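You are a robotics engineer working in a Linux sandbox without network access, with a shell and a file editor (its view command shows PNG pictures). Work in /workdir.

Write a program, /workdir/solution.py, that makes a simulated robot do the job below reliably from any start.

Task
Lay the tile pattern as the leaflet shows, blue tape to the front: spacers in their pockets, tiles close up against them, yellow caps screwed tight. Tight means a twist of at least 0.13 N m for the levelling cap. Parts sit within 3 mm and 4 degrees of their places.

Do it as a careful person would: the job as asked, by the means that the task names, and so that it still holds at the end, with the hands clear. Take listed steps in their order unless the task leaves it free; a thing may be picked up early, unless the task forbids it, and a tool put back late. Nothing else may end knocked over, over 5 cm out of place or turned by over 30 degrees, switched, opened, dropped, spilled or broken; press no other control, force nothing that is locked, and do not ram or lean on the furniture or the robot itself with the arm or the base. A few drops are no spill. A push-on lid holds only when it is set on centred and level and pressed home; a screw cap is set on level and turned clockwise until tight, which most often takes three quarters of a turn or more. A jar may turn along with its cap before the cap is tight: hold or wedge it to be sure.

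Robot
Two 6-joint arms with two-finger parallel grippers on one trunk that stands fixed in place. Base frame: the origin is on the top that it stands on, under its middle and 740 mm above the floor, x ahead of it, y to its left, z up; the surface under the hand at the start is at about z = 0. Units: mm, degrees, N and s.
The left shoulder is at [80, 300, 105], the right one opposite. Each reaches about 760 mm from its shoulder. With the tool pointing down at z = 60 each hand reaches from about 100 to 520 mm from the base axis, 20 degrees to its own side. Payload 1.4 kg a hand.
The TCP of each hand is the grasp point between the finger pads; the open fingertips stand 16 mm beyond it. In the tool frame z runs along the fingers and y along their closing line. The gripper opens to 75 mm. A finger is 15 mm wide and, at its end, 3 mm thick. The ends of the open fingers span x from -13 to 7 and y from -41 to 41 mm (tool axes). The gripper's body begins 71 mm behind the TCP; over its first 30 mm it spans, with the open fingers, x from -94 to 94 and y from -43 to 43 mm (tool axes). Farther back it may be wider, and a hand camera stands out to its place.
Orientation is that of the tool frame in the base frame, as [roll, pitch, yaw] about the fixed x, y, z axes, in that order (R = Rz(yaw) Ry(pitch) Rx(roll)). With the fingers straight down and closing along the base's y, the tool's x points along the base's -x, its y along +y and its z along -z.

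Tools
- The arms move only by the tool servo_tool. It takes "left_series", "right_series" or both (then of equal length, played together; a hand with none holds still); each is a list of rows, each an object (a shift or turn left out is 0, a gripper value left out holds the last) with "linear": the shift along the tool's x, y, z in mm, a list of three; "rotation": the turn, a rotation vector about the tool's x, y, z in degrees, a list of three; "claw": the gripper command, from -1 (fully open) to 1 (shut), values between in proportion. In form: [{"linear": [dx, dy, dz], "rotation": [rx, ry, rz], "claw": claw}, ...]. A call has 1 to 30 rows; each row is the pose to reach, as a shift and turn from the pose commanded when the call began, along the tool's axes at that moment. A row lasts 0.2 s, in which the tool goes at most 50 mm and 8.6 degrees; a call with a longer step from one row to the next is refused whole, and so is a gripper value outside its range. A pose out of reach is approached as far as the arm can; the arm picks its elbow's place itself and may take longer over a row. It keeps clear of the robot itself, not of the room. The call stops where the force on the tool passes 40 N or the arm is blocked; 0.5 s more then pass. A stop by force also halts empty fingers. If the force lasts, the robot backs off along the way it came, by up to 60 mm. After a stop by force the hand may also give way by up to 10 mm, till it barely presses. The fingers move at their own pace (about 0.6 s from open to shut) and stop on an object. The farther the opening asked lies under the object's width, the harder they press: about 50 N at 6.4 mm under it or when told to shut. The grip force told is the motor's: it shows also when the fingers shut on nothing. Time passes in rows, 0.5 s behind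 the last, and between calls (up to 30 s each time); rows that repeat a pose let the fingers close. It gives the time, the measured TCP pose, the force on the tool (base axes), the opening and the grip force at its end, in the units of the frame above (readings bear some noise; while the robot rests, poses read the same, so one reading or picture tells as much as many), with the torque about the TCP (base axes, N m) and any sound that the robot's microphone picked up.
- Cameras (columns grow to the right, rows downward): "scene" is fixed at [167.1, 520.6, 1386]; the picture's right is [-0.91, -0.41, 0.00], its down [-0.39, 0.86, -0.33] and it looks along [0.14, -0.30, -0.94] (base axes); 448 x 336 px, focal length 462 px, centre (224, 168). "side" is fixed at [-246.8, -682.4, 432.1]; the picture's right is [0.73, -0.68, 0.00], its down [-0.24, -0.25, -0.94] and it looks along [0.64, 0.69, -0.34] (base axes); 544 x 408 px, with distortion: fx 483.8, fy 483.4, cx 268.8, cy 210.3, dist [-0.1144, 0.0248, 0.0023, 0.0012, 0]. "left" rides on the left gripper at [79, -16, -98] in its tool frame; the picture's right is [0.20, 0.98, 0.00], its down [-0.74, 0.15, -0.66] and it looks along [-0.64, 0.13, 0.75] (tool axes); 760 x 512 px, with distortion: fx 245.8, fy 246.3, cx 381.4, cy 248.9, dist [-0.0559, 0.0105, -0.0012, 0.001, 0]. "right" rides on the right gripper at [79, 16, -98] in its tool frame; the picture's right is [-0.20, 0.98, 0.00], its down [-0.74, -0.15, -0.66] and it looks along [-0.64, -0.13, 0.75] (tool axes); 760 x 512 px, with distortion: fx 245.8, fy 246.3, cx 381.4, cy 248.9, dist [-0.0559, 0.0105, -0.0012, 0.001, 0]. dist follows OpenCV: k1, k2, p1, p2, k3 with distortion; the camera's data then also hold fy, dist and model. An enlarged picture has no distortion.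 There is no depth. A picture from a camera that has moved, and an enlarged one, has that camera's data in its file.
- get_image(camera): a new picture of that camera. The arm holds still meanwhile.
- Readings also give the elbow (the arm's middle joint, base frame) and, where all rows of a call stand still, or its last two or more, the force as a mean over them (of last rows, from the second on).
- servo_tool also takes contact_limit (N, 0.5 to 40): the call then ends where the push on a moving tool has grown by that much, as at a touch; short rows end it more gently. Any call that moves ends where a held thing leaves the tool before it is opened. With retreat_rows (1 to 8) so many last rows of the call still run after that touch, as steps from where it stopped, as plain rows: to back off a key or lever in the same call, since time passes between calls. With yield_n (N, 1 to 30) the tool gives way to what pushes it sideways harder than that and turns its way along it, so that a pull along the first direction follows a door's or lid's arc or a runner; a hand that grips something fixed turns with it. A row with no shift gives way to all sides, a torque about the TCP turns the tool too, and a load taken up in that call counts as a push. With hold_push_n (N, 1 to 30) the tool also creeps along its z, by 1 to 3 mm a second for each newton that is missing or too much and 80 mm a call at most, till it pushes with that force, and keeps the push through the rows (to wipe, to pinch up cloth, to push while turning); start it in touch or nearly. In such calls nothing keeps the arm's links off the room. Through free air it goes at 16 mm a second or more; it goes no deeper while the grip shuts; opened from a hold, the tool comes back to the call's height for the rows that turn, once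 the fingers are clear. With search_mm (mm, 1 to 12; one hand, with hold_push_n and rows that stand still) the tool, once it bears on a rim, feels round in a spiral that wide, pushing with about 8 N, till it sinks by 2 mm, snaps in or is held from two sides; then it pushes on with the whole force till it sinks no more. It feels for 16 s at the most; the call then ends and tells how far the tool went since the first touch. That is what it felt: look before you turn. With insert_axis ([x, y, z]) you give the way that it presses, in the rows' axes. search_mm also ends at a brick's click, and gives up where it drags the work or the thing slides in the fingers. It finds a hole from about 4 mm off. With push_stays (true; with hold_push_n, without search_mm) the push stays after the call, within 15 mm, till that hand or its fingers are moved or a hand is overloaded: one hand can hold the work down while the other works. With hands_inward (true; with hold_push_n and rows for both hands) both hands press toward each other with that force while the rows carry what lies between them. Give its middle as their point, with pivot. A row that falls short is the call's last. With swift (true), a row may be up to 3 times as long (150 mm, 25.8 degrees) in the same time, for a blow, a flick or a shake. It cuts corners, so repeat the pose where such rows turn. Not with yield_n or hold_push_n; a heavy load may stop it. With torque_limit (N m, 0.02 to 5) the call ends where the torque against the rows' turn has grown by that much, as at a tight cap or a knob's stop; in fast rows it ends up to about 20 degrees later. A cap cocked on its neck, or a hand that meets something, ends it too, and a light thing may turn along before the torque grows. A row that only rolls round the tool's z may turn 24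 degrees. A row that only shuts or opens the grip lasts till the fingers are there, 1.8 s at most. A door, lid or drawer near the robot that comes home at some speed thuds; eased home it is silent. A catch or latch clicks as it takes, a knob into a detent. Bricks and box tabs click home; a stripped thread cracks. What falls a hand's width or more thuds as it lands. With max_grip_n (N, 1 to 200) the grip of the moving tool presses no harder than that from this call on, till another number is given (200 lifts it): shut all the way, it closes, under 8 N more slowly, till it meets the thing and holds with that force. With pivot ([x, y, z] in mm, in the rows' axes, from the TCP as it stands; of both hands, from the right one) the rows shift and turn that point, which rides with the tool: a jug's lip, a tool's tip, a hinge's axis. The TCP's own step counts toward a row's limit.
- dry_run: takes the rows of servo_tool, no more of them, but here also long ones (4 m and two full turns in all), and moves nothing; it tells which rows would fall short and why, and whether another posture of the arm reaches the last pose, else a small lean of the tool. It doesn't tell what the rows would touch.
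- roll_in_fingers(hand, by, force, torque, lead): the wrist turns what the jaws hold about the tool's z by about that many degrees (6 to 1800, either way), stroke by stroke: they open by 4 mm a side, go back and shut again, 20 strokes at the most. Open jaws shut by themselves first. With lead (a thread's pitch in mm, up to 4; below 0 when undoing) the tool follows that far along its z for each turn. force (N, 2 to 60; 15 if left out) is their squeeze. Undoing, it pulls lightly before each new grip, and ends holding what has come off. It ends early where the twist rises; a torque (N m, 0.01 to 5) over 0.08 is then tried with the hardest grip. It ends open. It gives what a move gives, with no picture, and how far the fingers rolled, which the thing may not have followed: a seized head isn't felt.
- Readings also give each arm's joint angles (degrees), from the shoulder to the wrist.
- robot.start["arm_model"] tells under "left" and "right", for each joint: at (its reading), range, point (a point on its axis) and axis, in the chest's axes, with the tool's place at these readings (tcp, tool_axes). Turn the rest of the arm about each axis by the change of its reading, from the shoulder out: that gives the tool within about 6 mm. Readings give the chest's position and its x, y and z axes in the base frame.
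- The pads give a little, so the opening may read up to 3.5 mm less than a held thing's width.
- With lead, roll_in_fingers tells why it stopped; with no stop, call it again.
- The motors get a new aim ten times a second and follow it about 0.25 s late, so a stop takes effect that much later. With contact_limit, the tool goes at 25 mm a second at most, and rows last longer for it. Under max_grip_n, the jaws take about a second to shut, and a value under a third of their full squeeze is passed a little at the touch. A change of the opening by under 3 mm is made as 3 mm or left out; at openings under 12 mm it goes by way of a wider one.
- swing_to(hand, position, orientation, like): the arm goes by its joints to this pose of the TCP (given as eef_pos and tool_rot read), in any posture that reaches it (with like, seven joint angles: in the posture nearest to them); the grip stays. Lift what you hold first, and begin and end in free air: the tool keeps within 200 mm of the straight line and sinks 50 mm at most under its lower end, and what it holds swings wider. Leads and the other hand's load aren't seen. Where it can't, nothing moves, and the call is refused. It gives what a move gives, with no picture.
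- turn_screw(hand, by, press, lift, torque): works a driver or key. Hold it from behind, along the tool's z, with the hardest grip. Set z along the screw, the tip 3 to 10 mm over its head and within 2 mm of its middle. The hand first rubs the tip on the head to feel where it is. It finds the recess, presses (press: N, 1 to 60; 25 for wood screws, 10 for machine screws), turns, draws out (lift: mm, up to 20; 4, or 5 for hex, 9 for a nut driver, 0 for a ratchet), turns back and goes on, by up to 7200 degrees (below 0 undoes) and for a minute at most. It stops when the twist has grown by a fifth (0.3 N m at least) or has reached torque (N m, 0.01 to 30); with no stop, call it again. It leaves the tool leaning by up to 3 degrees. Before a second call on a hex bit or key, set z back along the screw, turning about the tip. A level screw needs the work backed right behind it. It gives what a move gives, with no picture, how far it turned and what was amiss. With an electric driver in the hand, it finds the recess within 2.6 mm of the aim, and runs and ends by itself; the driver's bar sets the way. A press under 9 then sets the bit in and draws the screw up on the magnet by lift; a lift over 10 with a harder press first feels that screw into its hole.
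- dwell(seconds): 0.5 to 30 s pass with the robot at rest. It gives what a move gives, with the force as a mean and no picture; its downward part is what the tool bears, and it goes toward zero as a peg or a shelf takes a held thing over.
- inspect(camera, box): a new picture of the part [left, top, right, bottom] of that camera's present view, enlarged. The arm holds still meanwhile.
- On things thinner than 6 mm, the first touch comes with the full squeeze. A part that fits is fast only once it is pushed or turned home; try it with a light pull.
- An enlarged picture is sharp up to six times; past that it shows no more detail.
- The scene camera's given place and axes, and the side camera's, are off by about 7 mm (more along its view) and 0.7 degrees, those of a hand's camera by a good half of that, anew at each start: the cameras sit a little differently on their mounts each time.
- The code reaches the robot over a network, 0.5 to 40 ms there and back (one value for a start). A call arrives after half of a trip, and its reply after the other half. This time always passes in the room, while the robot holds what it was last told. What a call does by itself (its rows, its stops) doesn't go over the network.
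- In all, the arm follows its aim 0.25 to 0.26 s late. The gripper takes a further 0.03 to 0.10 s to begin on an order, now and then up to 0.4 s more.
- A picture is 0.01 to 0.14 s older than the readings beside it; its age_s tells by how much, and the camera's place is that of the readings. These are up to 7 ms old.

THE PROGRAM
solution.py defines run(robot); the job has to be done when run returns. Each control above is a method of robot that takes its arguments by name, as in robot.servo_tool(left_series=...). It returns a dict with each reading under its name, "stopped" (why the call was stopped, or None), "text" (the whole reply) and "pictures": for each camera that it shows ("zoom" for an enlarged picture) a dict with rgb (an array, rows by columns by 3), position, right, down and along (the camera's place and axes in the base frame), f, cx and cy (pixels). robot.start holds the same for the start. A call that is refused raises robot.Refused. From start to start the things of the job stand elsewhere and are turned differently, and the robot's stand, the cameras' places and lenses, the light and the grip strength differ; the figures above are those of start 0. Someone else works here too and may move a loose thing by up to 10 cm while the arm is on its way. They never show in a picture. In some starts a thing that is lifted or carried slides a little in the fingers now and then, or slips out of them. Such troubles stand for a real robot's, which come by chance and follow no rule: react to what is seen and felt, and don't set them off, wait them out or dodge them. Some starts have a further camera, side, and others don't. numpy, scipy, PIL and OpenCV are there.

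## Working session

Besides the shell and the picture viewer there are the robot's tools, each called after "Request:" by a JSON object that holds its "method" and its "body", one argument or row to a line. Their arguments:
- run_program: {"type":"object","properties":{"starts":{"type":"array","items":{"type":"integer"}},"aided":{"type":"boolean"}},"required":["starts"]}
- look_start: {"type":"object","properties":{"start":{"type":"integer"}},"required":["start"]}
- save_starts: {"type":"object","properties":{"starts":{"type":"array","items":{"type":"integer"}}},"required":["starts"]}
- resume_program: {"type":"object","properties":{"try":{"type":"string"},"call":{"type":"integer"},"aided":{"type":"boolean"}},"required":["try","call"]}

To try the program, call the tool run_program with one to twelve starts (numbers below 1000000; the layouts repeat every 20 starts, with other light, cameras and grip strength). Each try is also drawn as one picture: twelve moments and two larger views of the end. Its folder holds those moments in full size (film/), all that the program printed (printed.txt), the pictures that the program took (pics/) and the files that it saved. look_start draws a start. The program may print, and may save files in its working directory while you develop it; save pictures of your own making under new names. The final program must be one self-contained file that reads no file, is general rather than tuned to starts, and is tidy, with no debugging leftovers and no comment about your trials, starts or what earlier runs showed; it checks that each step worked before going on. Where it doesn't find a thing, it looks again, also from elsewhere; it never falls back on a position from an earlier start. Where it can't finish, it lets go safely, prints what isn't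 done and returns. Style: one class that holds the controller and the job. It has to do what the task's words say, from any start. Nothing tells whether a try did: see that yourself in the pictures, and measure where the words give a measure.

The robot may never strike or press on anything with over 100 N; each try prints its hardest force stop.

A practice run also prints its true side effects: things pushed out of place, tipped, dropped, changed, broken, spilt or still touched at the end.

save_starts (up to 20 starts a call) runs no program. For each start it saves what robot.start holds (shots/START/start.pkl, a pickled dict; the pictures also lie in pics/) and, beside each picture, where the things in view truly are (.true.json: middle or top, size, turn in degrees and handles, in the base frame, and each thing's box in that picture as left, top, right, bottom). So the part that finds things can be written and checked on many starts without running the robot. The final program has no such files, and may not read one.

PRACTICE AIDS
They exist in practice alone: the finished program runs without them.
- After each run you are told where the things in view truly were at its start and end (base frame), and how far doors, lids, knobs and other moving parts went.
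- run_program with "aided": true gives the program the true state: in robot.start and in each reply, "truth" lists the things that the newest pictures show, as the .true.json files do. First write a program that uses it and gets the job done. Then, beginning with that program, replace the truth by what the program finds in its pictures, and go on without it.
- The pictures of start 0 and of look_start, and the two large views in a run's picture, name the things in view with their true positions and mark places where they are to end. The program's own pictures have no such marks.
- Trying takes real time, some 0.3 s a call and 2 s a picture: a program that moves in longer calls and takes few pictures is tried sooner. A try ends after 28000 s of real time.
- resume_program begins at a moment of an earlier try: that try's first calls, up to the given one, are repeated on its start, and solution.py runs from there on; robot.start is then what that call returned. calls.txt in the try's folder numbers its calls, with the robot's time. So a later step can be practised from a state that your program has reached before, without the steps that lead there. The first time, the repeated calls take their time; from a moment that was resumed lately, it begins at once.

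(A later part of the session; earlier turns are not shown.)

```bash
cd /workdir; cat src/h_*.py src/z_*.py; cat dev/harness.py dev/e7.py dev/build.sh
```

```text
    # Taking and setting down

    def take(self, part, route):
        """Grips a part after a close look at it."""
        arm, kind = route.arm, part.kind
        self.travel(arm, frame(z=HEIGHT[kind] - GRIP[kind].tips + 22) @ part.pose @ route.grip, opening=route.opening)
        sort, view = sort_of(part), self.look_closely(arm, kind, part.pose, margin=16)
        if not self.sight_part([view], part, 14):
            self.forget(part)
            raise RuntimeError(f"the {kind} is not where it was")
        hues = glaze_hues(view, part.pose)
        part.hues = np.array([min(part.hues[0], hues[0]), max(part.hues[1], hues[1])])
        if sort_of(part) != sort:
            raise RuntimeError("the tile has another colour")
        self.aim(arm, part.pose @ route.grip, 2)
        self.set_fingers(arm, 0, max_grip_n=200)
        if not self.holds(arm, part):
            self.forget(part)
            raise RuntimeError(f"the fingers missed the {kind}")
        in_hand = inv(self.hand(arm)) @ part.pose
        part.in_hand = frame(y=-apply(in_hand, [0, 0, GRIP[kind].tips])[1]) @ in_hand
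        arm.held = part

    def holds(self, arm, part):
        return -5 < self.opening(arm) - GRIP[part.kind].width < 3

    def sight_both(self, arm, place):
        """Sees the held part and the board; gives the hand's pose that has the part at the place."""
        part = arm.held
        if not self.holds(arm, part):
            raise RuntimeError(f"the {part.kind} has slipped out of the fingers")
        part.pose = self.hand(arm) @ part.in_hand
        views = [self.look(arm), self.look_closely(arm, part.kind, part.pose, self.board @ place)]
        self.sight_board(views)
        self.sight_held(arm, views[1:])
        return self.board @ place @ inv(part.in_hand)

    def lower(self, arm, place, top, bottom, allowed):
        """Taps the held part down from top to bottom over a place, till the hand gets within allowed of the bottom."""
        part, bias = arm.held, np.zeros(2)
        for attempt in range(12):
            goal = self.sight_both(arm, place) if attempt % 3 == 2 else self.board @ place @ inv(part.in_hand)
            self.move(arm, frame(*bias, top) @ goal, frame(*bias, top) @ goal, frame(*bias, bottom) @ goal, step=5)
            landed = (self.hand(arm) @ part.in_hand - self.board @ place)[:3, 3]
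            if landed[2] < bottom + allowed:
                return
            bias = np.clip(bias - 0.5 * landed[:2], -3, 3)
            self.move(arm, frame(z=top - landed[2]) @ levelled(self.hand(arm) @ part.in_hand) @ inv(part.in_hand))
        raise RuntimeError(f"the {part.kind} does not go down")

    def set_down(self, arm, place, rise):
        """Lowers the held part from that height into a place on the board and lets go once it is down."""
        part = arm.held
        self.travel(arm, frame(z=rise + 5) @ self.board @ place @ inv(part.in_hand))
        self.aim(arm, frame(z=rise) @ self.sight_both(arm, place), 1.6)
        if rise > 20:
            self.lower(arm, place, rise, rise - 11, 4.5)
            rise = min(rise - 11, 13)
        self.lower(arm, place, rise, -4, 6.4)
        self.let_go(arm)
        self.check(arm, part, place[2, 3])

    def let_go(self, arm):
        """Opens the fingers and lifts them clear."""
        part, kind = arm.held, arm.held.kind
        part.pose = self.hand(arm) @ part.in_hand
        self.set_fingers(arm, GRIP[kind].loose)
        arm.held = part.in_hand = None
        self.lift(arm, HEIGHT[kind] - GRIP[kind].tips + 22)

    def lift(self, arm, height):
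        self.move(arm, frame(z=height) @ true_chain(arm, arm.goal[None])[0][0])

    def check(self, arm, part, level):
        """Measures where a part lies on the board, at about this level; looks again from higher up if need be."""
        for reach, tilt in ((6, 3), (14, 6)):
            views = [self.look(arm), self.look_closely(arm, part.kind, part.pose, margin=reach + 2)]
            self.sight_board(views, part)
            if part.kind == "tile" and self.sight_part(views[1:], part, reach, 0.15, level) or self.sight_part(views[1:], part, reach, tilt):
                return
            self.lift(arm, 20)
        if not part.slot:
            self.forget(part)
        raise RuntimeError(f"the {part.kind} is not where it was set down")

    def offset(self, part, place):
        """A part's shift from a place, its turn from it and its tilt."""
        pose = inv(self.board @ place) @ part.pose
        return pose[:3, 3], wrap(yaw_of(pose), 360 / GRIP[part.kind].alike) * (part.kind != "cap"), tilt_of(pose)

    def sits(self, part, place, slack=0):
        shift, turn, tilt = self.offset(part, place)
        return norm(shift[:2]) < 2.4 + slack and shift[2] < 2.2 and abs(turn) < 3.2 + slack and tilt < 3.5 + slack

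    # Pushing and screwing home

    def push_home(self, slot):
        """Pushes a tile of an outer row against its spacers with the shut fingers."""
        part, side, lag = slot.part, np.sign(slot.home[1, 3]), 1.8 if slot.home[0, 3] else 3.5
        for _ in range(6):
            shift, turn, _ = self.offset(part, slot.home)
            gap, slope = side * shift[1], side * np.radians(turn)
            if gap + 45 * slope * -np.sign(slot.home[0, 3] or -slope) < 0.7 and gap < 1.1 and abs(turn) < 2:
                return
            along = np.clip(1040 * slope / max(gap, 0.5), -34, 34)
            way = gap + slope * along + lag
            touch = self.board @ slot.home @ frame(shift[0] + along + np.clip(along, -5, 5), side * (28.6 + gap + slope * along), 1)
            start, near, end = (touch @ frame(y=side * y) for y in (5, 0.5, -way))
            costs = {hand: np.maximum(self.efforts(arm, part, start, 8, 0), self.efforts(arm, part, end, 0, 0)) + 20 * (arm is not self.active)
                     for hand, arm in self.arms.items()}
            hand = min(costs, key=lambda name: costs[name].min())
            if costs[hand].min() == np.inf:
                raise RuntimeError("the tile can't be pushed")
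            arm, grip = self.arms[hand], grips_on("tile")[np.unravel_index(costs[hand].argmin(), costs[hand].shape)]
            above = frame(z=26) @ start @ grip
            if arm is not self.active or norm(untwist(inv(above) @ self.hand(arm)) / [1, 1, 1, 0.3, 0.3, 0.3]) > 90:
                self.travel(arm, above, opening=0)
                self.check(arm, part, 0)
                continue
            self.move(arm, above, opening=0)
            self.aim(arm, start @ grip, 1.6)
            self.move(arm, near @ grip, end @ grip, end @ grip, step=2.5)
            self.move(arm, end @ frame(y=4 * side) @ grip, above)
            part.pose = self.board @ slot.home @ frame(shift[0], side * gap / 3, 0, yaw_of(inv(self.board @ slot.home) @ part.pose) - turn)
            self.check(arm, part, 0)
            lag = min(lag + 0.8, 4)

    def turn_cap(self, stroke, axis, turns, **options):
        """Takes the hand about a cap's axis through these clockwise turns, along the thread; gives the torque on it."""
        poses = [axis @ frame(z=-CAP_PITCH * turn / 360, yaw=-turn) @ stroke.grip for turn in turns]
        self.follow(stroke.arm, self.joints_for(stroke.arm, poses, None, 4), **options)
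        return self.reply[stroke.arm.name + "_ft_torque"][2]

    def screw_down(self, slot):
        """Spins a cap down in long strokes with a light grip, then tightens it degree by degree with a firm one."""
        cap, stroke = slot.part, self.stroke_for(slot)
        arm, heights, drags, stopped = stroke.arm, [np.inf], [], False
        self.travel(arm, frame(z=30) @ self.board @ levelled(inv(self.board) @ cap.pose, yaw=0) @ stroke.grip, opening=GRIP["cap"].loose)
        self.check(arm, cap, None)
        for _ in range(40):
            axis, height = self.board @ levelled(inv(self.board) @ cap.pose, yaw=0), self.offset(cap, slot.home)[0][2]
            if norm(self.miss(arm, axis @ stroke.grip)[:3]) > 2.2:
                self.aim(arm, axis @ stroke.grip, 2)
            if height < 2 and (stopped or height > heights[-1] - 0.4):
                turned = self.tighten(stroke, axis, np.median(drags))
                if turned < stroke.sweep:
                    break
            elif len(heights) > 5 and height > heights[-5] - 0.8:
                raise RuntimeError("the cap does not run down")
            else:
                turned, stopped = self.spin(stroke, axis)
            heights.append(height)
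            self.set_fingers(arm, GRIP["cap"].loose)
            back = np.r_[np.arange(turned - 10, 0, -20), 0, 0, 0]
            sunk = frame(z=-min(CAP_PITCH * turned / 360, height))
            drags.append(-self.turn_cap(stroke, sunk @ axis, back, swift=True))
            cap.pose = sunk @ cap.pose
            if not self.sight_part([self.look_closely(arm, "cap", cap.pose)], cap, 5, 2):
                raise RuntimeError("the cap is not seen on its spacer")
        else:
            raise RuntimeError("the cap does not get tight")
        self.set_fingers(arm, GRIP["cap"].loose)
        self.lift(arm, 30)
        self.check(arm, cap, None)

    def spin(self, stroke, axis):
        """One stroke with a grip that slips before it does harm; gives how far it went and whether the twist stopped it."""
        self.set_fingers(stroke.arm, 0, max_grip_n=10)
        turns = np.r_[2, 6, 12, 20, np.linspace(32, stroke.sweep, max(stroke.sweep - 10, 0) // 13)]
        try:
            self.turn_cap(stroke, frame(z=-1) @ axis, turns, swift=True, torque_limit=0.15)
        except RuntimeError as stop:
            if "torque" not in str(stop):
                raise
            heading = bearing((axis @ stroke.grip)[:3, 1]) - bearing(self.hand(stroke.arm)[:3, 1])
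            return wrap(heading - 90) + 90, True
        return stroke.sweep, False

    def tighten(self, stroke, axis, drag):
        """Turns on till the twist, less the wrist's own drag, is enough; gives how far that was."""
        self.set_fingers(stroke.arm, 0, max_grip_n=40)
        turned, twist_felt = 0, 0
        while twist_felt < CAP_TWIST and turned < stroke.sweep:
            turned += 1.2 if twist_felt > 0.04 or turned < 5 else 3
            twist_felt = self.turn_cap(stroke, frame(z=-1) @ axis, [turned] * 4) - max(drag, 0.03)
        return turned

    # The job

    def bring(self, part, slot, route):
        """Carries a part along a route, and sees that it sits at its slot's place, if it has one."""
        self.failed_routes.append(route)
        self.take(part, route)
        self.set_down(route.arm, route.place, route.rise)
        if slot:
            if not self.sits(part, slot.place, 3 * (slot.place != slot.home).any()):
                raise RuntimeError(f"the {part.kind} does not sit in its place")
            part.slot, slot.part = slot, part
        self.failed_routes = []

    def finish(self, slot):
        """Pushes or screws a part home, and sees that it sits there."""
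        if slot.kind == "cap":
            self.screw_down(slot)
        elif slot.kind == "tile" and slot.home[1, 3]:
            self.push_home(slot)
        if not self.sits(slot.part, slot.home):
            raise RuntimeError(f"the {slot.kind} is not home")
        slot.part.pose = self.board @ levelled(inv(self.board) @ slot.part.pose, slot.home[2, 3])
        slot.done = True

    def put_away(self, arm):
        """Sets the held part down on a free spot of the board, by touch if it can't be done by sight."""
        part = arm.held
        turns = range(0, 360, 360 // GRIP[part.kind].alike)
        places = np.array([place @ frame(yaw=turn) for place in self.resting_places(part) for turn in turns]).reshape(-1, 4, 4)
        if len(places):
            place = places[strain(arm, frame(z=10) @ self.board @ places @ inv(part.in_hand)).argmin()]
            try:
                return self.set_down(arm, place, 13)
            except RuntimeError:
                if not arm.held:
                    raise
                self.travel(arm, frame(z=-3) @ self.board @ place @ inv(part.in_hand))
        self.let_go(arm)
        self.forget(part)

    def recover(self):
        """Frees both hands after a setback."""
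        for arm in self.arms.values():
            part = arm.held
            if part and self.holds(arm, part):
                self.put_away(arm)
            elif part:
                part.pose, part.in_hand, arm.held = self.hand(arm) @ part.in_hand, None, None
                self.forget(part)
            elif arm is self.active and 3 < self.opening(arm) < 70:
                self.set_fingers(arm, min(self.opening(arm) + 10, FULL_OPENING))

    def persist(self, action, *arguments):
        """Does an action; after a setback, frees the hands and takes it up again."""
        for attempt in range(8):
            try:
                if attempt:
                    self.recover()
                return action(*arguments)
            except (RuntimeError, self.robot.Refused) as setback:
                reason = setback
                self.setback(setback)
        raise RuntimeError(reason)

    def setback(self, setback):
        pass

    def do_step(self, step):
        """Fills the slots of one of the leaflet's steps."""
        while not all(slot.done for slot in step):
            unfinished = [slot for slot in step if slot.part and not slot.done]
            if unfinished:
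                self.finish(unfinished[0])
            else:
                self.take_stock(step)
                self.bring(*self.next_move(step))

    def prepare(self):
        """Calibrates both arms and finds the board and the parts."""
        for arm in self.arms.values():
            self.park(arm)
        if self.board is None:
            self.find_board()
        for arm in self.arms.values():
            if not is_calibrated(arm):
                self.calibrate_arm(arm)
            for x, y in ((130, 260), (130, 410), (30, 410), (-70, 410), (-70, 260), (30, 260)):
                self.survey(arm, self.board[:2, 3] + [x, y * SIDE[arm.name]])

    def withdraw(self):
        self.recover()
        for arm in sorted(self.arms.values(), key=lambda arm: arm is not self.active):
            self.park(arm)

    def work(self):
        """Does the job, and tells what is left undone."""
        try:
            self.persist(self.prepare)
            for step in self.steps:
                self.persist(self.do_step, step)
        except RuntimeError as reason:
            print("Gave up:", reason)
        try:
            self.persist(self.withdraw)
        except RuntimeError as reason:
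            print("The hands may not be clear:", reason)
        left = [f"{slot.sort} at {slot.home[:2, 3]}" for step in self.steps for slot in step if not slot.done]
        print("Not done: " + ", ".join(left) if left else "All parts are home and the caps are tight.")


def run(robot):
    TileSetter(robot).work()


# ---- development harness (not part of the final program)
import pickle, time, traceback
np.set_printoptions(precision=2, suppress=True, linewidth=200)
LOG = []; PICS = []
class Spy:
    def __init__(s, robot): s._r = robot; s.start = robot.start; s.Refused = robot.Refused; s.n = 0; s.last = None
    def __getattr__(s, name):
        f = getattr(s._r, name)
        def call(**k):
            r = f(**k); s.n += 1; s.last = r
            if name in ('get_image', 'inspect'): s.pic = (s.n, 'zoom' if name == 'inspect' else k['camera']); PICS.append(s.pic)
            else:
                LOG.append(dict(kind='call', n=s.n, name=name, k=k, r={a: b for a, b in r.items() if a not in ('pictures', 'truth')}))
                if r['stopped'] and 'torque' not in r['stopped']: print('   STOP', s.n, r['stopped'])
            return r
        return call
JOB = None
_make_view, _locate, _refine = make_view, locate, refine
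def make_view(picture, pose, solids=()):
    v = _make_view(picture, pose, solids); v.tag = getattr(JOB.robot, 'pic', None) if JOB else None; return v
def locate(views, pieces, guess, offsets, grain, spread, blockers=(), **k):
    t = time.process_time(); f = _locate(views, pieces, guess, offsets, grain, spread, blockers, **k)
    names = [next((n for n, s in SHAPES.items() if s is p[0]), 'other') for p in pieces]
    LOG.append(dict(kind='fit', tags=[v.tag for v in views], pieces=list(zip(names, [p[1] for p in pieces])), guess=guess, fit=f and dict(vars(f)), grain=grain, spread=spread,
                    cpu=time.process_time() - t, by=traceback.extract_stack(limit=3)[-2].name, blockers=[b.astype(np.float32) for b in blockers]))
    return f
def armstate(a): return {k: (v.copy() if isinstance(v, np.ndarray) else v) for k, v in vars(a).items() if k in ('name', 'model', 'sag', 'drive', 'play', 'command', 'motors', 'camera')}
import copy, base64
def f1(v): return ' '.join('%.1f' % x for x in np.ravel(v))
def snapshot(j):
    d = {k: v for k, v in vars(j).items() if k not in ('robot', 'reply')}
    for a in j.arms.values(): a.lens.image = None; a.lens.maps = {}
    return pickle.dumps(d)
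SNAPS = {}
class Dev(TileSetter):
    def snap(s): SNAPS[s.robot.n] = snapshot(s)
    def look(s, arm, *a, **k):
        v = super().look(arm, *a, **k)
        LOG.append(dict(kind='view', tag=v.tag, pose=v.pose, arm=armstate(arm), opening=s.opening(arm), board=s.board, note=getattr(s, 'note', ''), held=arm.held and dict(kind=arm.held.kind, in_hand=arm.held.in_hand)))
        return v
    def follow(s, arm, path, **k):
        before = armstate(arm)
        try: super().follow(arm, path, **k)
        finally: LOG.append(dict(kind='follow', n=s.robot.n, before=before, after=armstate(arm), goal=np.array(path[-1]), k=k, rows=len(path), by=traceback.extract_stack(limit=3)[-3].name))
    def say(s, *a): print('[%d %.0fs]' % (s.robot.n, s.reply['t']), *a)
    def note_(s, *a): LOG.append(dict(kind='note', n=s.robot.n, t=s.reply['t'], text=' '.join(str(x) for x in a)))
    def aim(s, arm, target, within, **k):
        n = s.robot.n; super().aim(arm, target, within, **k); s.note_('  aim x%d' % (s.robot.n - n), f1(s.miss(arm, target)))
    def lower(s, arm, place, *a):
        n = s.robot.n
        try: super().lower(arm, place, *a)
        finally: s.note_('  lower', a, 'calls', s.robot.n - n, f1(untwist(inv(s.board @ place) @ s.hand(arm) @ arm.held.in_hand)), 'F', f1(s.reply[arm.name + '_ft_force']))
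    def take(s, part, route):
        arm = route.arm; before = part.pose; super().take(part, route); s.note_('  took; seen off', f1(untwist(inv(before) @ part.pose)), 'width %.1f' % s.opening(arm))
    def sight_both(s, arm, place):
        p = arm.held; a, b = p.in_hand, s.board; r = super().sight_both(arm, place); q = [e['fit']['quality'] for e in LOG if e['kind'] == 'fit' and e['fit']][-2:]
        s.note_('  sight q %.2f %.2f' % tuple(q), 'inhand', f1(untwist(inv(a) @ p.in_hand)), '| board', f1(untwist(inv(b) @ s.board)), '| off', f1(untwist(inv(s.board @ place) @ p.pose)), '| F', f1(s.reply[arm.name + '_ft_force'])); return r
    def check(s, arm, part, level):
        super().check(arm, part, level); q = [e['fit']['quality'] for e in LOG if e['kind'] == 'fit' and e['fit']][-2:]
        s.note_('  check q %.2f %.2f' % tuple(q), f1(untwist(inv(s.board) @ part.pose)))
    def bring(s, part, slot, route):
        s.note_('bring', sort_of(part), f1(part.pose[:2, 3]), route.arm.name, 'cost %.0f' % route.cost, 'lean %.0f' % tilt_of(route.grip @ DOWN), 'to', f1(route.place[:3, 3]), '' if slot else 'RELAY')
        super().bring(part, slot, route)
    def finish(s, slot):
        if slot.kind == 'cap' or slot.kind == 'tile' and slot.home[1, 3]: s.snap()
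        super().finish(slot); s.note_('  done', *[f1(x) for x in s.offset(slot.part, slot.home)])
    def stroke_for(s, slot):
        r = super().stroke_for(slot); s.note_('  stroke', r.arm.name, 'sweep', r.sweep, 'lean %.0f cost %.0f' % (tilt_of(r.grip @ DOWN), r.cost)); return r
    def spin(s, stroke, axis):
        a = stroke.arm; m = s.miss(a, axis @ stroke.grip); r = super().spin(stroke, axis)
        s.note_('  spin at', f1((inv(s.board) @ axis)[:3, 3] - [0, 0, 9]), 'miss', f1(m[:3]), '-> %.0f' % r[0], r[1], 'T %.2f w %.1f' % (s.reply[a.name + '_ft_torque'][2], s.opening(a))); return r
    def tighten(s, stroke, axis, drag):
        n = len(LOG); r = super().tighten(stroke, axis, drag)
        s.note_('  tighten at', f1((inv(s.board) @ axis)[:3, 3] - [0, 0, 9]), 'drag %.2f turned %.0f' % (drag, r), ' '.join('%.2f' % e['r'][stroke.arm.name + '_ft_torque'][2] for e in LOG[n:] if e['kind'] == 'call')); return r
    def next_move(s, step): s.snap(); return super().next_move(step)
    def survey(s, arm, spot, turn=0):
        super().survey(arm, spot, turn); s.note_('survey', arm.name, f1(spot), turn, len(s.parts), 'missing', s.missing())
    def setback(s, e): s.say('SETBACK', str(e)[:90]); s.note_('SETBACK', e)
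def start_dev(robot, cls, snap=None, n=0):
    global JOB
    if snap:
        JOB = cls.__new__(cls); vars(JOB).update(pickle.loads(base64.b64decode(snap))); JOB.robot = Spy(robot); JOB.robot.n = n; JOB.reply = robot.start
    else: JOB = cls(Spy(robot))
    JOB.robot.pic = (0, 'scene'); return JOB
def save_log():
    pickle.dump(dict(log=LOG, pics=PICS, start={k: v for k, v in JOB.robot.start.items() if k != 'pictures'}, board=JOB.board, snaps=SNAPS,
                     arms={h: {k: v for k, v in vars(a).items() if k != 'lens'} for h, a in JOB.arms.items()}, parts=JOB.parts), open('log.pkl', 'wb'))
    open('notes.txt', 'w').write(''.join('[%d %.0fs] %s\n' % (e['n'], e['t'], e['text']) for e in LOG if e['kind'] == 'note'))
def run(robot):
    j=start_dev(robot,Dev)
    try: j.work(); j.say('end')
    except Exception: print(traceback.format_exc()[-900:])
    finally: save_log()
cd /workdir; cat src/[a-y]_*.py dev/harness.py "$@" > solution.py; python3 -m py_compile solution.py
```

```bash
cd /workdir; for s in 103 109; do echo == $s; grep -n -E "survey|SETBACK|RELAY" runs/019_start$s/notes.txt | awk '{print}' | cut -c1-130 | head -90; done
```

```text
== 103
1:[22 43s] survey left 486.5 374.3 0 1 missing ['spacer', 'cap', 'green', 'red', 'cream']
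2:[24 47s] survey left 486.5 524.3 0 2 missing ['spacer', 'cap', 'green', 'red', 'cream']
3:[26 51s] survey left 386.5 524.3 0 3 missing ['spacer', 'cap', 'green', 'red', 'cream']
4:[28 55s] survey left 286.5 524.3 0 4 missing ['spacer', 'cap', 'green', 'red', 'cream']
5:[30 59s] survey left 286.5 374.3 0 6 missing ['spacer', 'cap', 'green', 'red', 'cream']
6:[32 63s] survey left 386.5 374.3 0 6 missing ['spacer', 'cap', 'green', 'red', 'cream']
7:[52 108s] survey right 491.5 -139.3 0 9 missing ['spacer', 'cap', 'green', 'red']
8:[54 112s] survey right 491.5 -289.3 0 10 missing ['spacer', 'cap', 'green', 'red']
9:[56 115s] survey right 391.5 -289.3 0 13 missing ['spacer', 'cap', 'green', 'red']
10:[58 119s] survey right 291.5 -289.3 0 15 missing ['spacer', 'red']
11:[60 123s] survey right 291.5 -139.3 0 15 missing ['spacer', 'red']
12:[62 127s] survey right 391.5 -139.3 0 16 missing ['spacer', 'red']
13:[65 134s] survey left 405.2 519.5 0 16 missing ['spacer', 'red']
14:[68 141s] survey right 417.8 -112.6 0 16 missing ['spacer', 'red']
15:[70 145s] survey right 313.5 -130.3 0 16 missing ['spacer', 'red']
16:[73 153s] survey left 547.1 298.4 0 16 missing ['spacer', 'red']
17:[75 158s] survey left 457.5 504.4 0 16 missing ['spacer', 'red']
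18:[77 162s] survey left 357.0 373.4 0 16 missing ['spacer']
19:[80 168s] survey right 473.0 -136.3 0 16 missing ['spacer']
20:[82 172s] survey right 368.2 -136.1 0 16 missing ['spacer']
21:[85 179s] survey left 370.0 540.7 0 16 missing ['spacer']
22:[87 183s] survey left 500.0 540.7 0 16 missing ['spacer']
23:[89 187s] survey left 370.0 400.7 0 16 missing ['spacer']
24:[91 190s] survey left 500.0 400.7 0 16 missing ['spacer']
25:[93 195s] survey left 240.0 540.7 0 16 missing ['spacer']
26:[95 199s] survey left 240.0 400.7 0 16 missing ['spacer']
27:[97 204s] survey left 370.0 260.7 0 16 missing ['spacer']
28:[99 207s] survey left 500.0 260.7 0 16 missing ['spacer']
29:[101 212s] survey left 240.0 260.7 0 16 missing ['spacer']
30:[103 216s] survey left 370.0 120.7 0 16 missing ['spacer']
31:[105 220s] survey left 500.0 120.7 0 16 missing ['spacer']
32:[107 224s] survey left 240.0 120.7 0 16 missing ['spacer']
33:[110 234s] survey right 370.0 -19.3 0 16 missing ['spacer']
34:[112 238s] survey right 500.0 -19.3 0 16 missing ['spacer']
35:[114 242s] survey right 240.0 -19.3 0 16 missing ['spacer']
36:[116 246s] survey right 370.0 -159.3 0 16 missing ['spacer']
37:[118 250s] survey right 500.0 -159.3 0 16 missing ['spacer']
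38:[120 255s] survey right 240.0 -159.3 0 16 missing ['spacer']
39:[122 259s] survey right 370.0 -299.3 0 16 missing ['spacer']
40:[124 264s] survey right 500.0 -299.3 0 16 missing ['spacer']
41:[126 268s] survey right 240.0 -299.3 0 16 missing ['spacer']
42:[126 268s] bring spacer 339.2 -246.2 right cost 0 lean 0 to 110.0 -80.0 0.0 RELAY
73:[188 383s] survey right 409.4 -230.6 0 16 missing ['spacer']
74:[190 387s] survey right 250.4 -232.9 0 16 missing ['spacer']
75:[193 394s] survey left 315.6 542.0 0 16 missing ['spacer']
76:[196 401s] survey right 480.4 -240.4 0 16 missing ['spacer']
77:[198 405s] survey right 370.0 -300.0 0 16 missing ['spacer']
78:[200 409s] survey right 370.0 -160.0 0 16 missing ['spacer']
79:[202 414s] survey right 500.0 -300.0 0 16 missing ['spacer']
80:[204 417s] survey right 500.0 -160.0 0 16 missing ['spacer']
81:[206 422s] survey right 240.0 -300.0 0 16 missing ['spacer']
82:[208 426s] survey right 240.0 -160.0 0 16 missing ['spacer']
83:[210 430s] survey right 370.0 -20.0 0 16 missing ['spacer']
84:[212 434s] survey right 500.0 -20.0 0 16 missing ['spacer']
85:[214 438s] survey right 240.0 -20.0 0 16 missing ['spacer']
86:[217 447s] survey left 370.0 120.0 0 16 missing ['spacer']
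87:[219 452s] survey left 500.0 120.0 0 16 missing ['spacer']
88:[221 456s] survey left 240.0 120.0 0 16 missing ['spacer']
89:[223 460s] survey left 370.0 260.0 0 16 missing ['spacer']
90:[225 464s] survey left 500.0 260.0 0 16 missing ['spacer']
91:[227 469s] survey left 240.0 260.0 0 16 missing ['spacer']
92:[229 473s] survey left 370.0 400.0 0 16 missing ['spacer']
93:[231 477s] survey left 500.0 400.0 0 16 missing ['spacer']
94:[233 481s] survey left 240.0 400.0 0 16 missing ['spacer']
95:[235 485s] survey left 370.0 540.0 0 16 missing ['spacer']
96:[237 489s] survey left 500.0 540.0 0 16 missing ['spacer']
97:[239 493s] survey left 240.0 540.0 0 16 missing ['spacer']
98:[242 502s] survey right 409.4 -230.6 70 17 missing []
99:[242 502s] bring spacer 250.0 -234.9 right cost 0 lean 0 to 110.0 -80.0 0.0 RELAY
215:[496 951s] bring cap 490.4 -291.9 right cost 2 lean 0 to 105.7 -53.5 9.0 RELAY
222:[513 987s] bring cap 408.0 -310.5 right cost 0 lean 0 to 104.5 0.2 9.0 RELAY
== 109
1:[22 44s] survey left 436.2 202.3 0 2 missing ['spacer', 'cap', 'green', 'red', 'cream']
2:[24 48s] survey left 436.2 352.3 0 2 missing ['spacer', 'cap', 'green', 'red', 'cream']
3:[26 52s] survey left 336.2 352.3 0 3 missing ['spacer', 'cap', 'green', 'red', 'cream']
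4:[28 56s] survey left 236.2 352.3 0 4 missing ['spacer', 'cap', 'green', 'red', 'cream']
5:[30 60s] survey left 236.2 202.3 0 5 missing ['spacer', 'cap', 'green', 'red', 'cream']
6:[32 64s] survey left 336.2 202.3 0 5 missing ['spacer', 'cap', 'green', 'red', 'cream']
7:[52 109s] survey right 441.6 -317.7 0 10 missing ['spacer', 'cap', 'green', 'red', 'cream']
8:[54 113s] survey right 441.6 -467.7 0 10 missing ['spacer', 'cap', 'green', 'red', 'cream']
9:[56 116s] survey right 341.6 -467.7 0 12 missing ['spacer', 'cap', 'green', 'red', 'cream']
10:[58 119s] survey right 241.6 -467.7 0 14 missing ['green', 'red', 'cream']
11:[60 124s] survey right 241.6 -317.7 0 16 missing ['red']
12:[62 128s] survey right 341.6 -317.7 0 16 missing ['red']
13:[65 134s] survey left 202.5 330.2 0 16 missing ['red']
14:[67 138s] survey left 254.2 188.4 0 16 missing ['red']
15:[69 143s] survey left 494.7 111.8 0 16 missing ['red']
16:[71 147s] survey left 355.9 175.2 0 16 missing ['red']
17:[73 151s] survey left 240.0 362.3 0 16 missing ['red']
18:[75 156s] survey left 240.0 222.3 0 16 missing ['red']
19:[77 160s] survey left 370.0 362.3 0 16 missing ['red']
20:[79 164s] survey left 370.0 222.3 0 16 missing ['red']
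21:[81 169s] survey left 240.0 82.3 0 16 missing ['red']
22:[83 173s] survey left 370.0 82.3 0 16 missing ['red']
23:[85 178s] survey left 500.0 362.3 0 16 missing ['red']
24:[87 181s] survey left 500.0 222.3 0 16 missing ['red']
25:[89 185s] survey left 500.0 82.3 0 16 missing ['red']
26:[92 194s] survey right 240.0 -57.7 0 16 missing ['red']
27:[94 198s] survey right 370.0 -57.7 0 16 missing ['red']
28:[96 202s] survey right 500.0 -57.7 0 16 missing ['red']
29:[98 206s] survey right 240.0 -197.7 0 16 missing ['red']
30:[100 210s] survey right 370.0 -197.7 0 16 missing ['red']
31:[102 214s] survey right 500.0 -197.7 0 16 missing ['red']
32:[104 219s] survey right 240.0 -337.7 0 16 missing ['red']
33:[106 223s] survey right 370.0 -337.7 0 16 missing ['red']
34:[108 227s] survey right 500.0 -337.7 0 16 missing ['red']
35:[110 232s] survey right 240.0 -477.7 0 16 missing ['red']
36:[112 235s] survey right 370.0 -477.7 0 16 missing ['red']
37:[114 239s] survey right 500.0 -477.7 0 16 missing ['red']
88:[204 404s] bring red 306.5 329.9 left cost 0 lean 0 to -90.0 -80.0 0.0 RELAY
145:[339 644s] survey left 204.3 330.7 0 16 missing ['red']
146:[341 648s] survey left 253.2 210.2 0 16 missing ['red']
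147:[343 651s] survey left 357.9 178.2 0 16 missing ['red']
148:[345 655s] survey left 503.6 98.4 0 16 missing ['red']
149:[347 660s] survey left 240.0 362.6 0 16 missing ['red']
150:[349 664s] survey left 240.0 222.6 0 17 missing []
```

```bash
cd /workdir; cat dev/sv3.py dev/lib.py dev/mock.py
```

```text
import sys; sys.path.insert(0,'/workdir/dev')
from lib import *
r=Run(sys.argv[1]); ims=[]
ns=[e['n'] for e in r.log if e['kind']=='note' and e['text'].startswith('survey')]
for n in ([int(x) for x in sys.argv[2:]] or ns):
    v=r.view(n); F=parts_in(v,v.e['board'][2,3]-12)
    print(n,[(sort_of(p)[:3]+('' if p.sure else '?'),*p.pose[:3,3].round().astype(int).tolist(),round(float(p.clarity),1)) for p in F])
    im=overlay(v,[(alone(p.kind),p.pose) for p in F]); cv2.putText(im,str(n),(5,20),0,.6,(255,0,0),2); ims.append(im)
mont(ims[-6:],3,w=640)
import sys,time,os,pickle,json,glob; sys.path.insert(0,'/workdir/dev')
exec(''.join(open(f'/workdir/src/{n}.py').read() for n in('a_head','b_shapes','c_vision','d_kin')))
from vlib import loadpic,mont
np.set_printoptions(precision=2,suppress=True,linewidth=200)
def overlay(view,items,s=1,crop=None):
    im=cv2.resize(np.clip(view.image[:,:,::-1],0,255).astype(np.uint8),None,fx=s,fy=s,interpolation=cv2.INTER_CUBIC)
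    for (pieces,pose,*bl),col in zip(items,itertools.cycle([(255,0,255),(255,128,0),(0,0,255)])):
        m=outline(view,pieces,pose,4/s,bl[0] if bl else ())
        for u in project(view,apply(inv(view.pose)@pose,m.points))*s: im[int(u[1]),int(u[0])]=col
    return im
def shape_opt(groups,make,g0,gs,spread,reaches,verbose=True):
    """groups: list of Record(views=[(view,arg)], pose, blockers). make(g,arg)->shape"""
    g=np.array(g0,float); gs=np.array(gs,float); free=np.nonzero(gs>0)[0]
    for G in groups: G.off=np.zeros(6)
    for reach in reaches:
        obs=[]
        for gi,G in enumerate(groups):
            pose=G.pose@twist(G.off)
            for v,arg in G.views:
                S=make(g,arg); m=outline(v,[(S,np.eye(4))],pose,4,getattr(G,'blockers',()))
                if len(m.points)<6: continue
                tc=inv(v.pose); eye=inv(tc@pose)[:3,3]
                def E(S): return np.r_[S.edges,flank_edges(S,eye)]
                e=E(S)[m.index]; t=norm(m.points-e[:,:3],axis=1)/norm(e[:,3:6]-e[:,:3],axis=1)
                loc=apply(tc@pose,m.points); px=project(v,loc); w=project(v,apply(tc@pose,m.points+.1*m.ways))-px; w/=norm(w,axis=1)[:,None]+1e-12; n=np.c_[w[:,1],-w[:,0]]
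                win=np.maximum(reach*v.focal[0]/loc[:,2],2.); pl,stg=crossings(v,px,w,win,m.signs)
                vo=stg*np.exp(-.5*(pl/(win[:,None]*.6))**2); b=vo.argmax(1); r=np.arange(len(b)); d=pl[r,b]; wt=vo[r,b]
                Jp=np.stack([((project(v,apply(tc@G.pose@twist(G.off+.01*k),m.points))-px)*n).sum(1)/.01 for k in np.eye(6)],1)
                Jg=[]
                for k in free:
                    g2=g.copy(); g2[k]+=.01; e2=E(make(g2,arg))[m.index]; P=e2[:,:3]+t[:,None]*(e2[:,3:6]-e2[:,:3]); Jg.append(((project(v,apply(tc@pose,P))-px)*n).sum(1)/.01)
                obs.append((gi,np.array(Jg).T,Jp,d,wt,m.index,d*loc[:,2]/v.focal[0]))
        N=len(free)+6*len(groups); H=np.zeros((N,N)); bb=np.zeros(N)
        for gi,Jg,Jp,d,wt,_,_ in obs:
            idx=np.r_[np.arange(len(free)),len(free)+6*gi+np.arange(6)]; J=np.c_[Jg,Jp]; H[np.ix_(idx,idx)]+=J.T@(J*wt[:,None]); bb[idx]+=J.T@(wt*d)
        pr=1/np.r_[gs[free],np.tile(spread,len(groups))]**2; x0=np.r_[(g-g0)[free],np.concatenate([G.off for G in groups])]
        dx=np.linalg.solve(H+np.diag(pr),bb-pr*x0); g[free]+=dx[:len(free)]
        for gi,G in enumerate(groups): G.off+=dx[len(free)+6*gi:][:6]
    if verbose: print('g',g,'q %.2f'%np.mean(np.concatenate([o[4] for o in obs])),'rms px %.2f'%np.sqrt(np.average(np.concatenate([o[3] for o in obs])**2,weights=np.concatenate([o[4] for o in obs]))),'\n sd',np.sqrt(np.diag(inv(H+np.diag(pr))))[:len(free)])
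    return g,obs
class Run:
    def __init__(s,d):
        s.d=d if os.path.isdir(d) else glob.glob(f'/workdir/runs/{d}')[0]; s.D=pickle.load(open(s.d+'/log.pkl','rb')); s.log=s.D['log']
        s.views={e['tag']:e for e in s.log if e['kind']=='view'}; s.fits=[e for e in s.log if e['kind']=='fit']
        fs=sorted(glob.glob(s.d+'/pics/*.png'),key=lambda f:int(os.path.basename(f).split('_')[0])); tags=s.D.get('pics') or list(s.views); s.files=dict(zip(tags[::-1],fs[::-1]))
    def file(s,tag): return s.files[tag]
    def view(s,tag):
        if isinstance(tag,int): tag=[t for t in s.views if t[0]==tag][0]
        e=s.views[tag]; v=make_view(loadpic(s.file(tag)),e['pose'],posed(gripper_solids(e['opening']),inv(e['arm']['camera']))); v.e=e; return v
    def arm(s,h): return Record(**s.D['arms'][h])
    def draw(s,e,i=0,sc=1):
        v=s.view(e['tags'][i]); P=[(SHAPES[n] if n!='other' else finger_shape(v.e['opening']),T) for n,T in e['pieces']]
        if e['pieces'][0][0]=='other': v.solids=[]
        im=overlay(v,[(P,e['fit']['pose'] if e['fit'] else e['guess'],e['blockers'])],sc)
        cv2.putText(im,'%d %s q%.2f'%(e['tags'][i][0],e['by'],e['fit']['quality'] if e['fit'] else -1),(5,20),0,.6,(255,0,0),2); return im
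    def fitline(s,e):
        f=e['fit']; return '%s %s %s '%([t[0] for t in e['tags']],e['by'],e['pieces'][0][0])+('q%.2f n%d off %s cpu %.1f'%(f['quality'],f['seen'],f['offset'],e['cpu']) if f else 'None')
# python3 dev/mock.py run call 'code' : runs code on a snapshot with an ideal robot and ideal vision (catches python errors)
import sys,pickle,base64,glob,os
os.chdir('/workdir')
src=''.join(open(f).read() for f in sorted(glob.glob('src/[a-y]_*.py')))+open('dev/harness.py').read()
exec(compile(src,'all','exec')); open('tmp/all.py','w').write(src)
D=pickle.load(open(glob.glob(f'runs/{sys.argv[1]}')[0]+'/log.pkl','rb')); n=int(sys.argv[2]) or max(D['snaps'])
class Mock:
    class Refused(Exception): pass
    def __init__(s): s.start={}; s.t=0
    def bind(s,j):
        s.j=j; s.cmd={h:a.command.copy() for h,a in j.arms.items()}; s.q={h:a.motors.copy() for h,a in j.arms.items()}; s.w={h:75. for h in j.arms}; s.c=dict(s.w); s.sag={h:a.sag.copy() for h,a in j.arms.items()}; j.reply=s.rep()
    def rep(s,**k):
        r=dict(t=s.t,stopped=None,text='',pictures={})
        for h,a in s.j.arms.items():
            P=chain(a,s.q[h][None])[0][0]; q=np.zeros(7); q[JOINTS]=s.q[h]
            r.update({h+'_eef_pos':P[:3,3],h+'_tool_rot':Rotation.from_matrix(P[:3,:3]).as_euler('xyz',degrees=True),h+'_joint angles':q.round(1),h+'_gripper_width':s.w[h],h+'_ft_force':np.zeros(3),h+'_ft_torque':np.array([0,0,.25*(getattr(s,'grip',0)==40 and s.w[h]<30)]),h+'_grip_force':0})
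        r.update(k); return r
    def servo_tool(s,**k):
        s.grip=k.get('max_grip_n',getattr(s,'grip',0))
        for h,a in s.j.arms.items():
            rows=k.get(h+'_series')
            if not rows: continue
            assert 1<=len(rows)<=30
            c0=s.cmd[h]; last=np.eye(4)
            for row in rows:
                T=twist(np.r_[row.get('linear',[0]*3),row.get('rotation',[0]*3)]); d=untwist(inv(last)@T); last=T
                pace=3 if k.get('swift') else 1; assert norm(d[:3])<=50*pace and (norm(d[3:])<=8.6*pace or norm(d[3:5])<1e-6 and norm(d[3:])<=24),d
                s.cmd[h]=c0@T; q,room=solve(a,s.cmd[h][None],s.q[h]+s.sag[h],chain); q=q[0]-s.sag[h]
                s.q[h]=np.clip(s.q[h],q-FRICTION,q+FRICTION); s.t+=.2
                if 'claw' in row: s.c[h]=(1-row['claw'])*37.5
            tcp=s.j.hand(a)[:3,3]; near=[GRIP[p.kind].width-1.5 for p in sorted(s.j.parts,key=lambda p:-p.pose[2,3]) if p is a.held or norm(p.pose[:2,3]-tcp[:2])<14 and tcp[2]-p.pose[2,3]<HEIGHT[p.kind]+16]
            s.w[h]=max([s.c[h]]+near[:1])
        s.t+=.5; return s.rep()
    def pic(s): return dict(rgb=np.zeros((512,760,3)),f=246,cx=380,cy=256)
    def get_image(s,camera): return s.rep(pictures={camera:s.pic()})
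    def inspect(s,camera,box): assert 0<=box[0]<box[2]<=760 and 0<=box[1]<box[3]<=512,box; return s.rep(pictures={'zoom':s.pic()})
    def dwell(s,seconds): s.t+=seconds; return s.rep()
    def roll_in_fingers(s,**k): s.t+=10; return s.rep(text='tight')
def _locate(views,pieces,guess,offsets,grain,spread,blockers=(),**k):
    assert np.asarray(offsets).shape[1]==6 and len(spread)==6
    return Record(pose=guess,offset=np.zeros(6),quality=.8,seen=100,doubt=np.ones(6)*.1,merit=3)
def polish(views,pieces,fit,*a,**k): return fit
def glaze_hues(v,p): return np.array([1,-1.])
m=Mock(); j=start_dev(m,Dev,base64.b64encode(D['snaps'][n]),n); m.bind(j)
if not hasattr(j,'stock_known'):
    j.stock_known=True; j.failed_routes=[]; old=j.steps; j.steps=leaflet_steps()
    for a,b in zip(sum(old,[]),sum(j.steps,[])):
        if a.part: b.part=a.part; b.done=True; a.part.slot=b
    for a in j.arms.values(): a.fingers_found=True
try: exec(sys.argv[3])
finally:
    if len(sys.argv)>4: print(''.join('[%d %.0fs] %s\n' % (e['n'], e['t'], e['text']) for e in LOG if e['kind'] == 'note' and sys.argv[4] in e['text']))
    print('end t %.0f calls %d cpu %.0f'%(m.t,j.robot.n,time.process_time()))
```

```bash
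cd /workdir; python3 dev/sv3.py 019_start103 56 58 60 62 188 190; cat runs/019_start103/printed.txt | tail -5; ls runs/019_start103
```

```text
56 [('cap', 331, -296, 17, 3.0), ('cap', 408, -312, 17, 2.8), ('cre', 369, -138, 22, 2.7), ('cap', 490, -294, 17, 2.6), ('cre', 473, -137, 22, 2.4), ('spa', 409, -233, 18, 2.3)]
58 [('gre', 263, -139, 21, 3.6), ('cap', 239, -309, 18, 2.8), ('cap', 330, -295, 18, 2.7), ('cre', 368, -138, 23, 2.6), ('cap', 407, -311, 18, 2.5), ('cap', 489, -293, 18, 2.4), ('cre?', 313, -130, 23, 2.3), ('spa?', 480, -240, 25, 1.4)]
60 [('cre', 368, -136, 25, 3.0), ('gre', 263, -138, 23, 3.0), ('cap', 332, -293, 18, 3.0), ('cap', 408, -308, 19, 2.7), ('cap', 410, -309, 17, 2.7), ('cap', 488, -289, 20, 2.4)]
62 [('cre', 368, -136, 23, 3.3), ('cap', 408, -309, 18, 2.9), ('cap', 409, -309, 17, 2.9), ('spa', 340, -243, 19, 2.8), ('cre', 472, -134, 24, 2.8), ('cap', 491, -290, 18, 2.7), ('cap', 492, -291, 16, 2.6), ('spa', 503, -234, 17, 2.3), ('spa', 409, -230, 18, 2.3), ('cap?', 331, -294, 18, 2.8)]
188 [('cap', 331, -295, 18, 3.1), ('cre', 369, -137, 22, 3.0), ('cap', 408, -310, 17, 2.8), ('cap', 491, -292, 17, 2.7), ('cre?', 473, -136, 23, 2.5), ('spa?', 496, -171, 18, 1.3)]
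190 [('gre', 262, -140, 25, 3.2), ('cap', 239, -308, 19, 2.9), ('cap', 330, -294, 18, 2.7), ('cre?', 221, -3, 8, 2.3)]
All parts are home and the caps are tight.
[819 1617s] end
calls.txt
film
film.png
log.pkl
notes.txt
pics
printed.txt
solution.py
```

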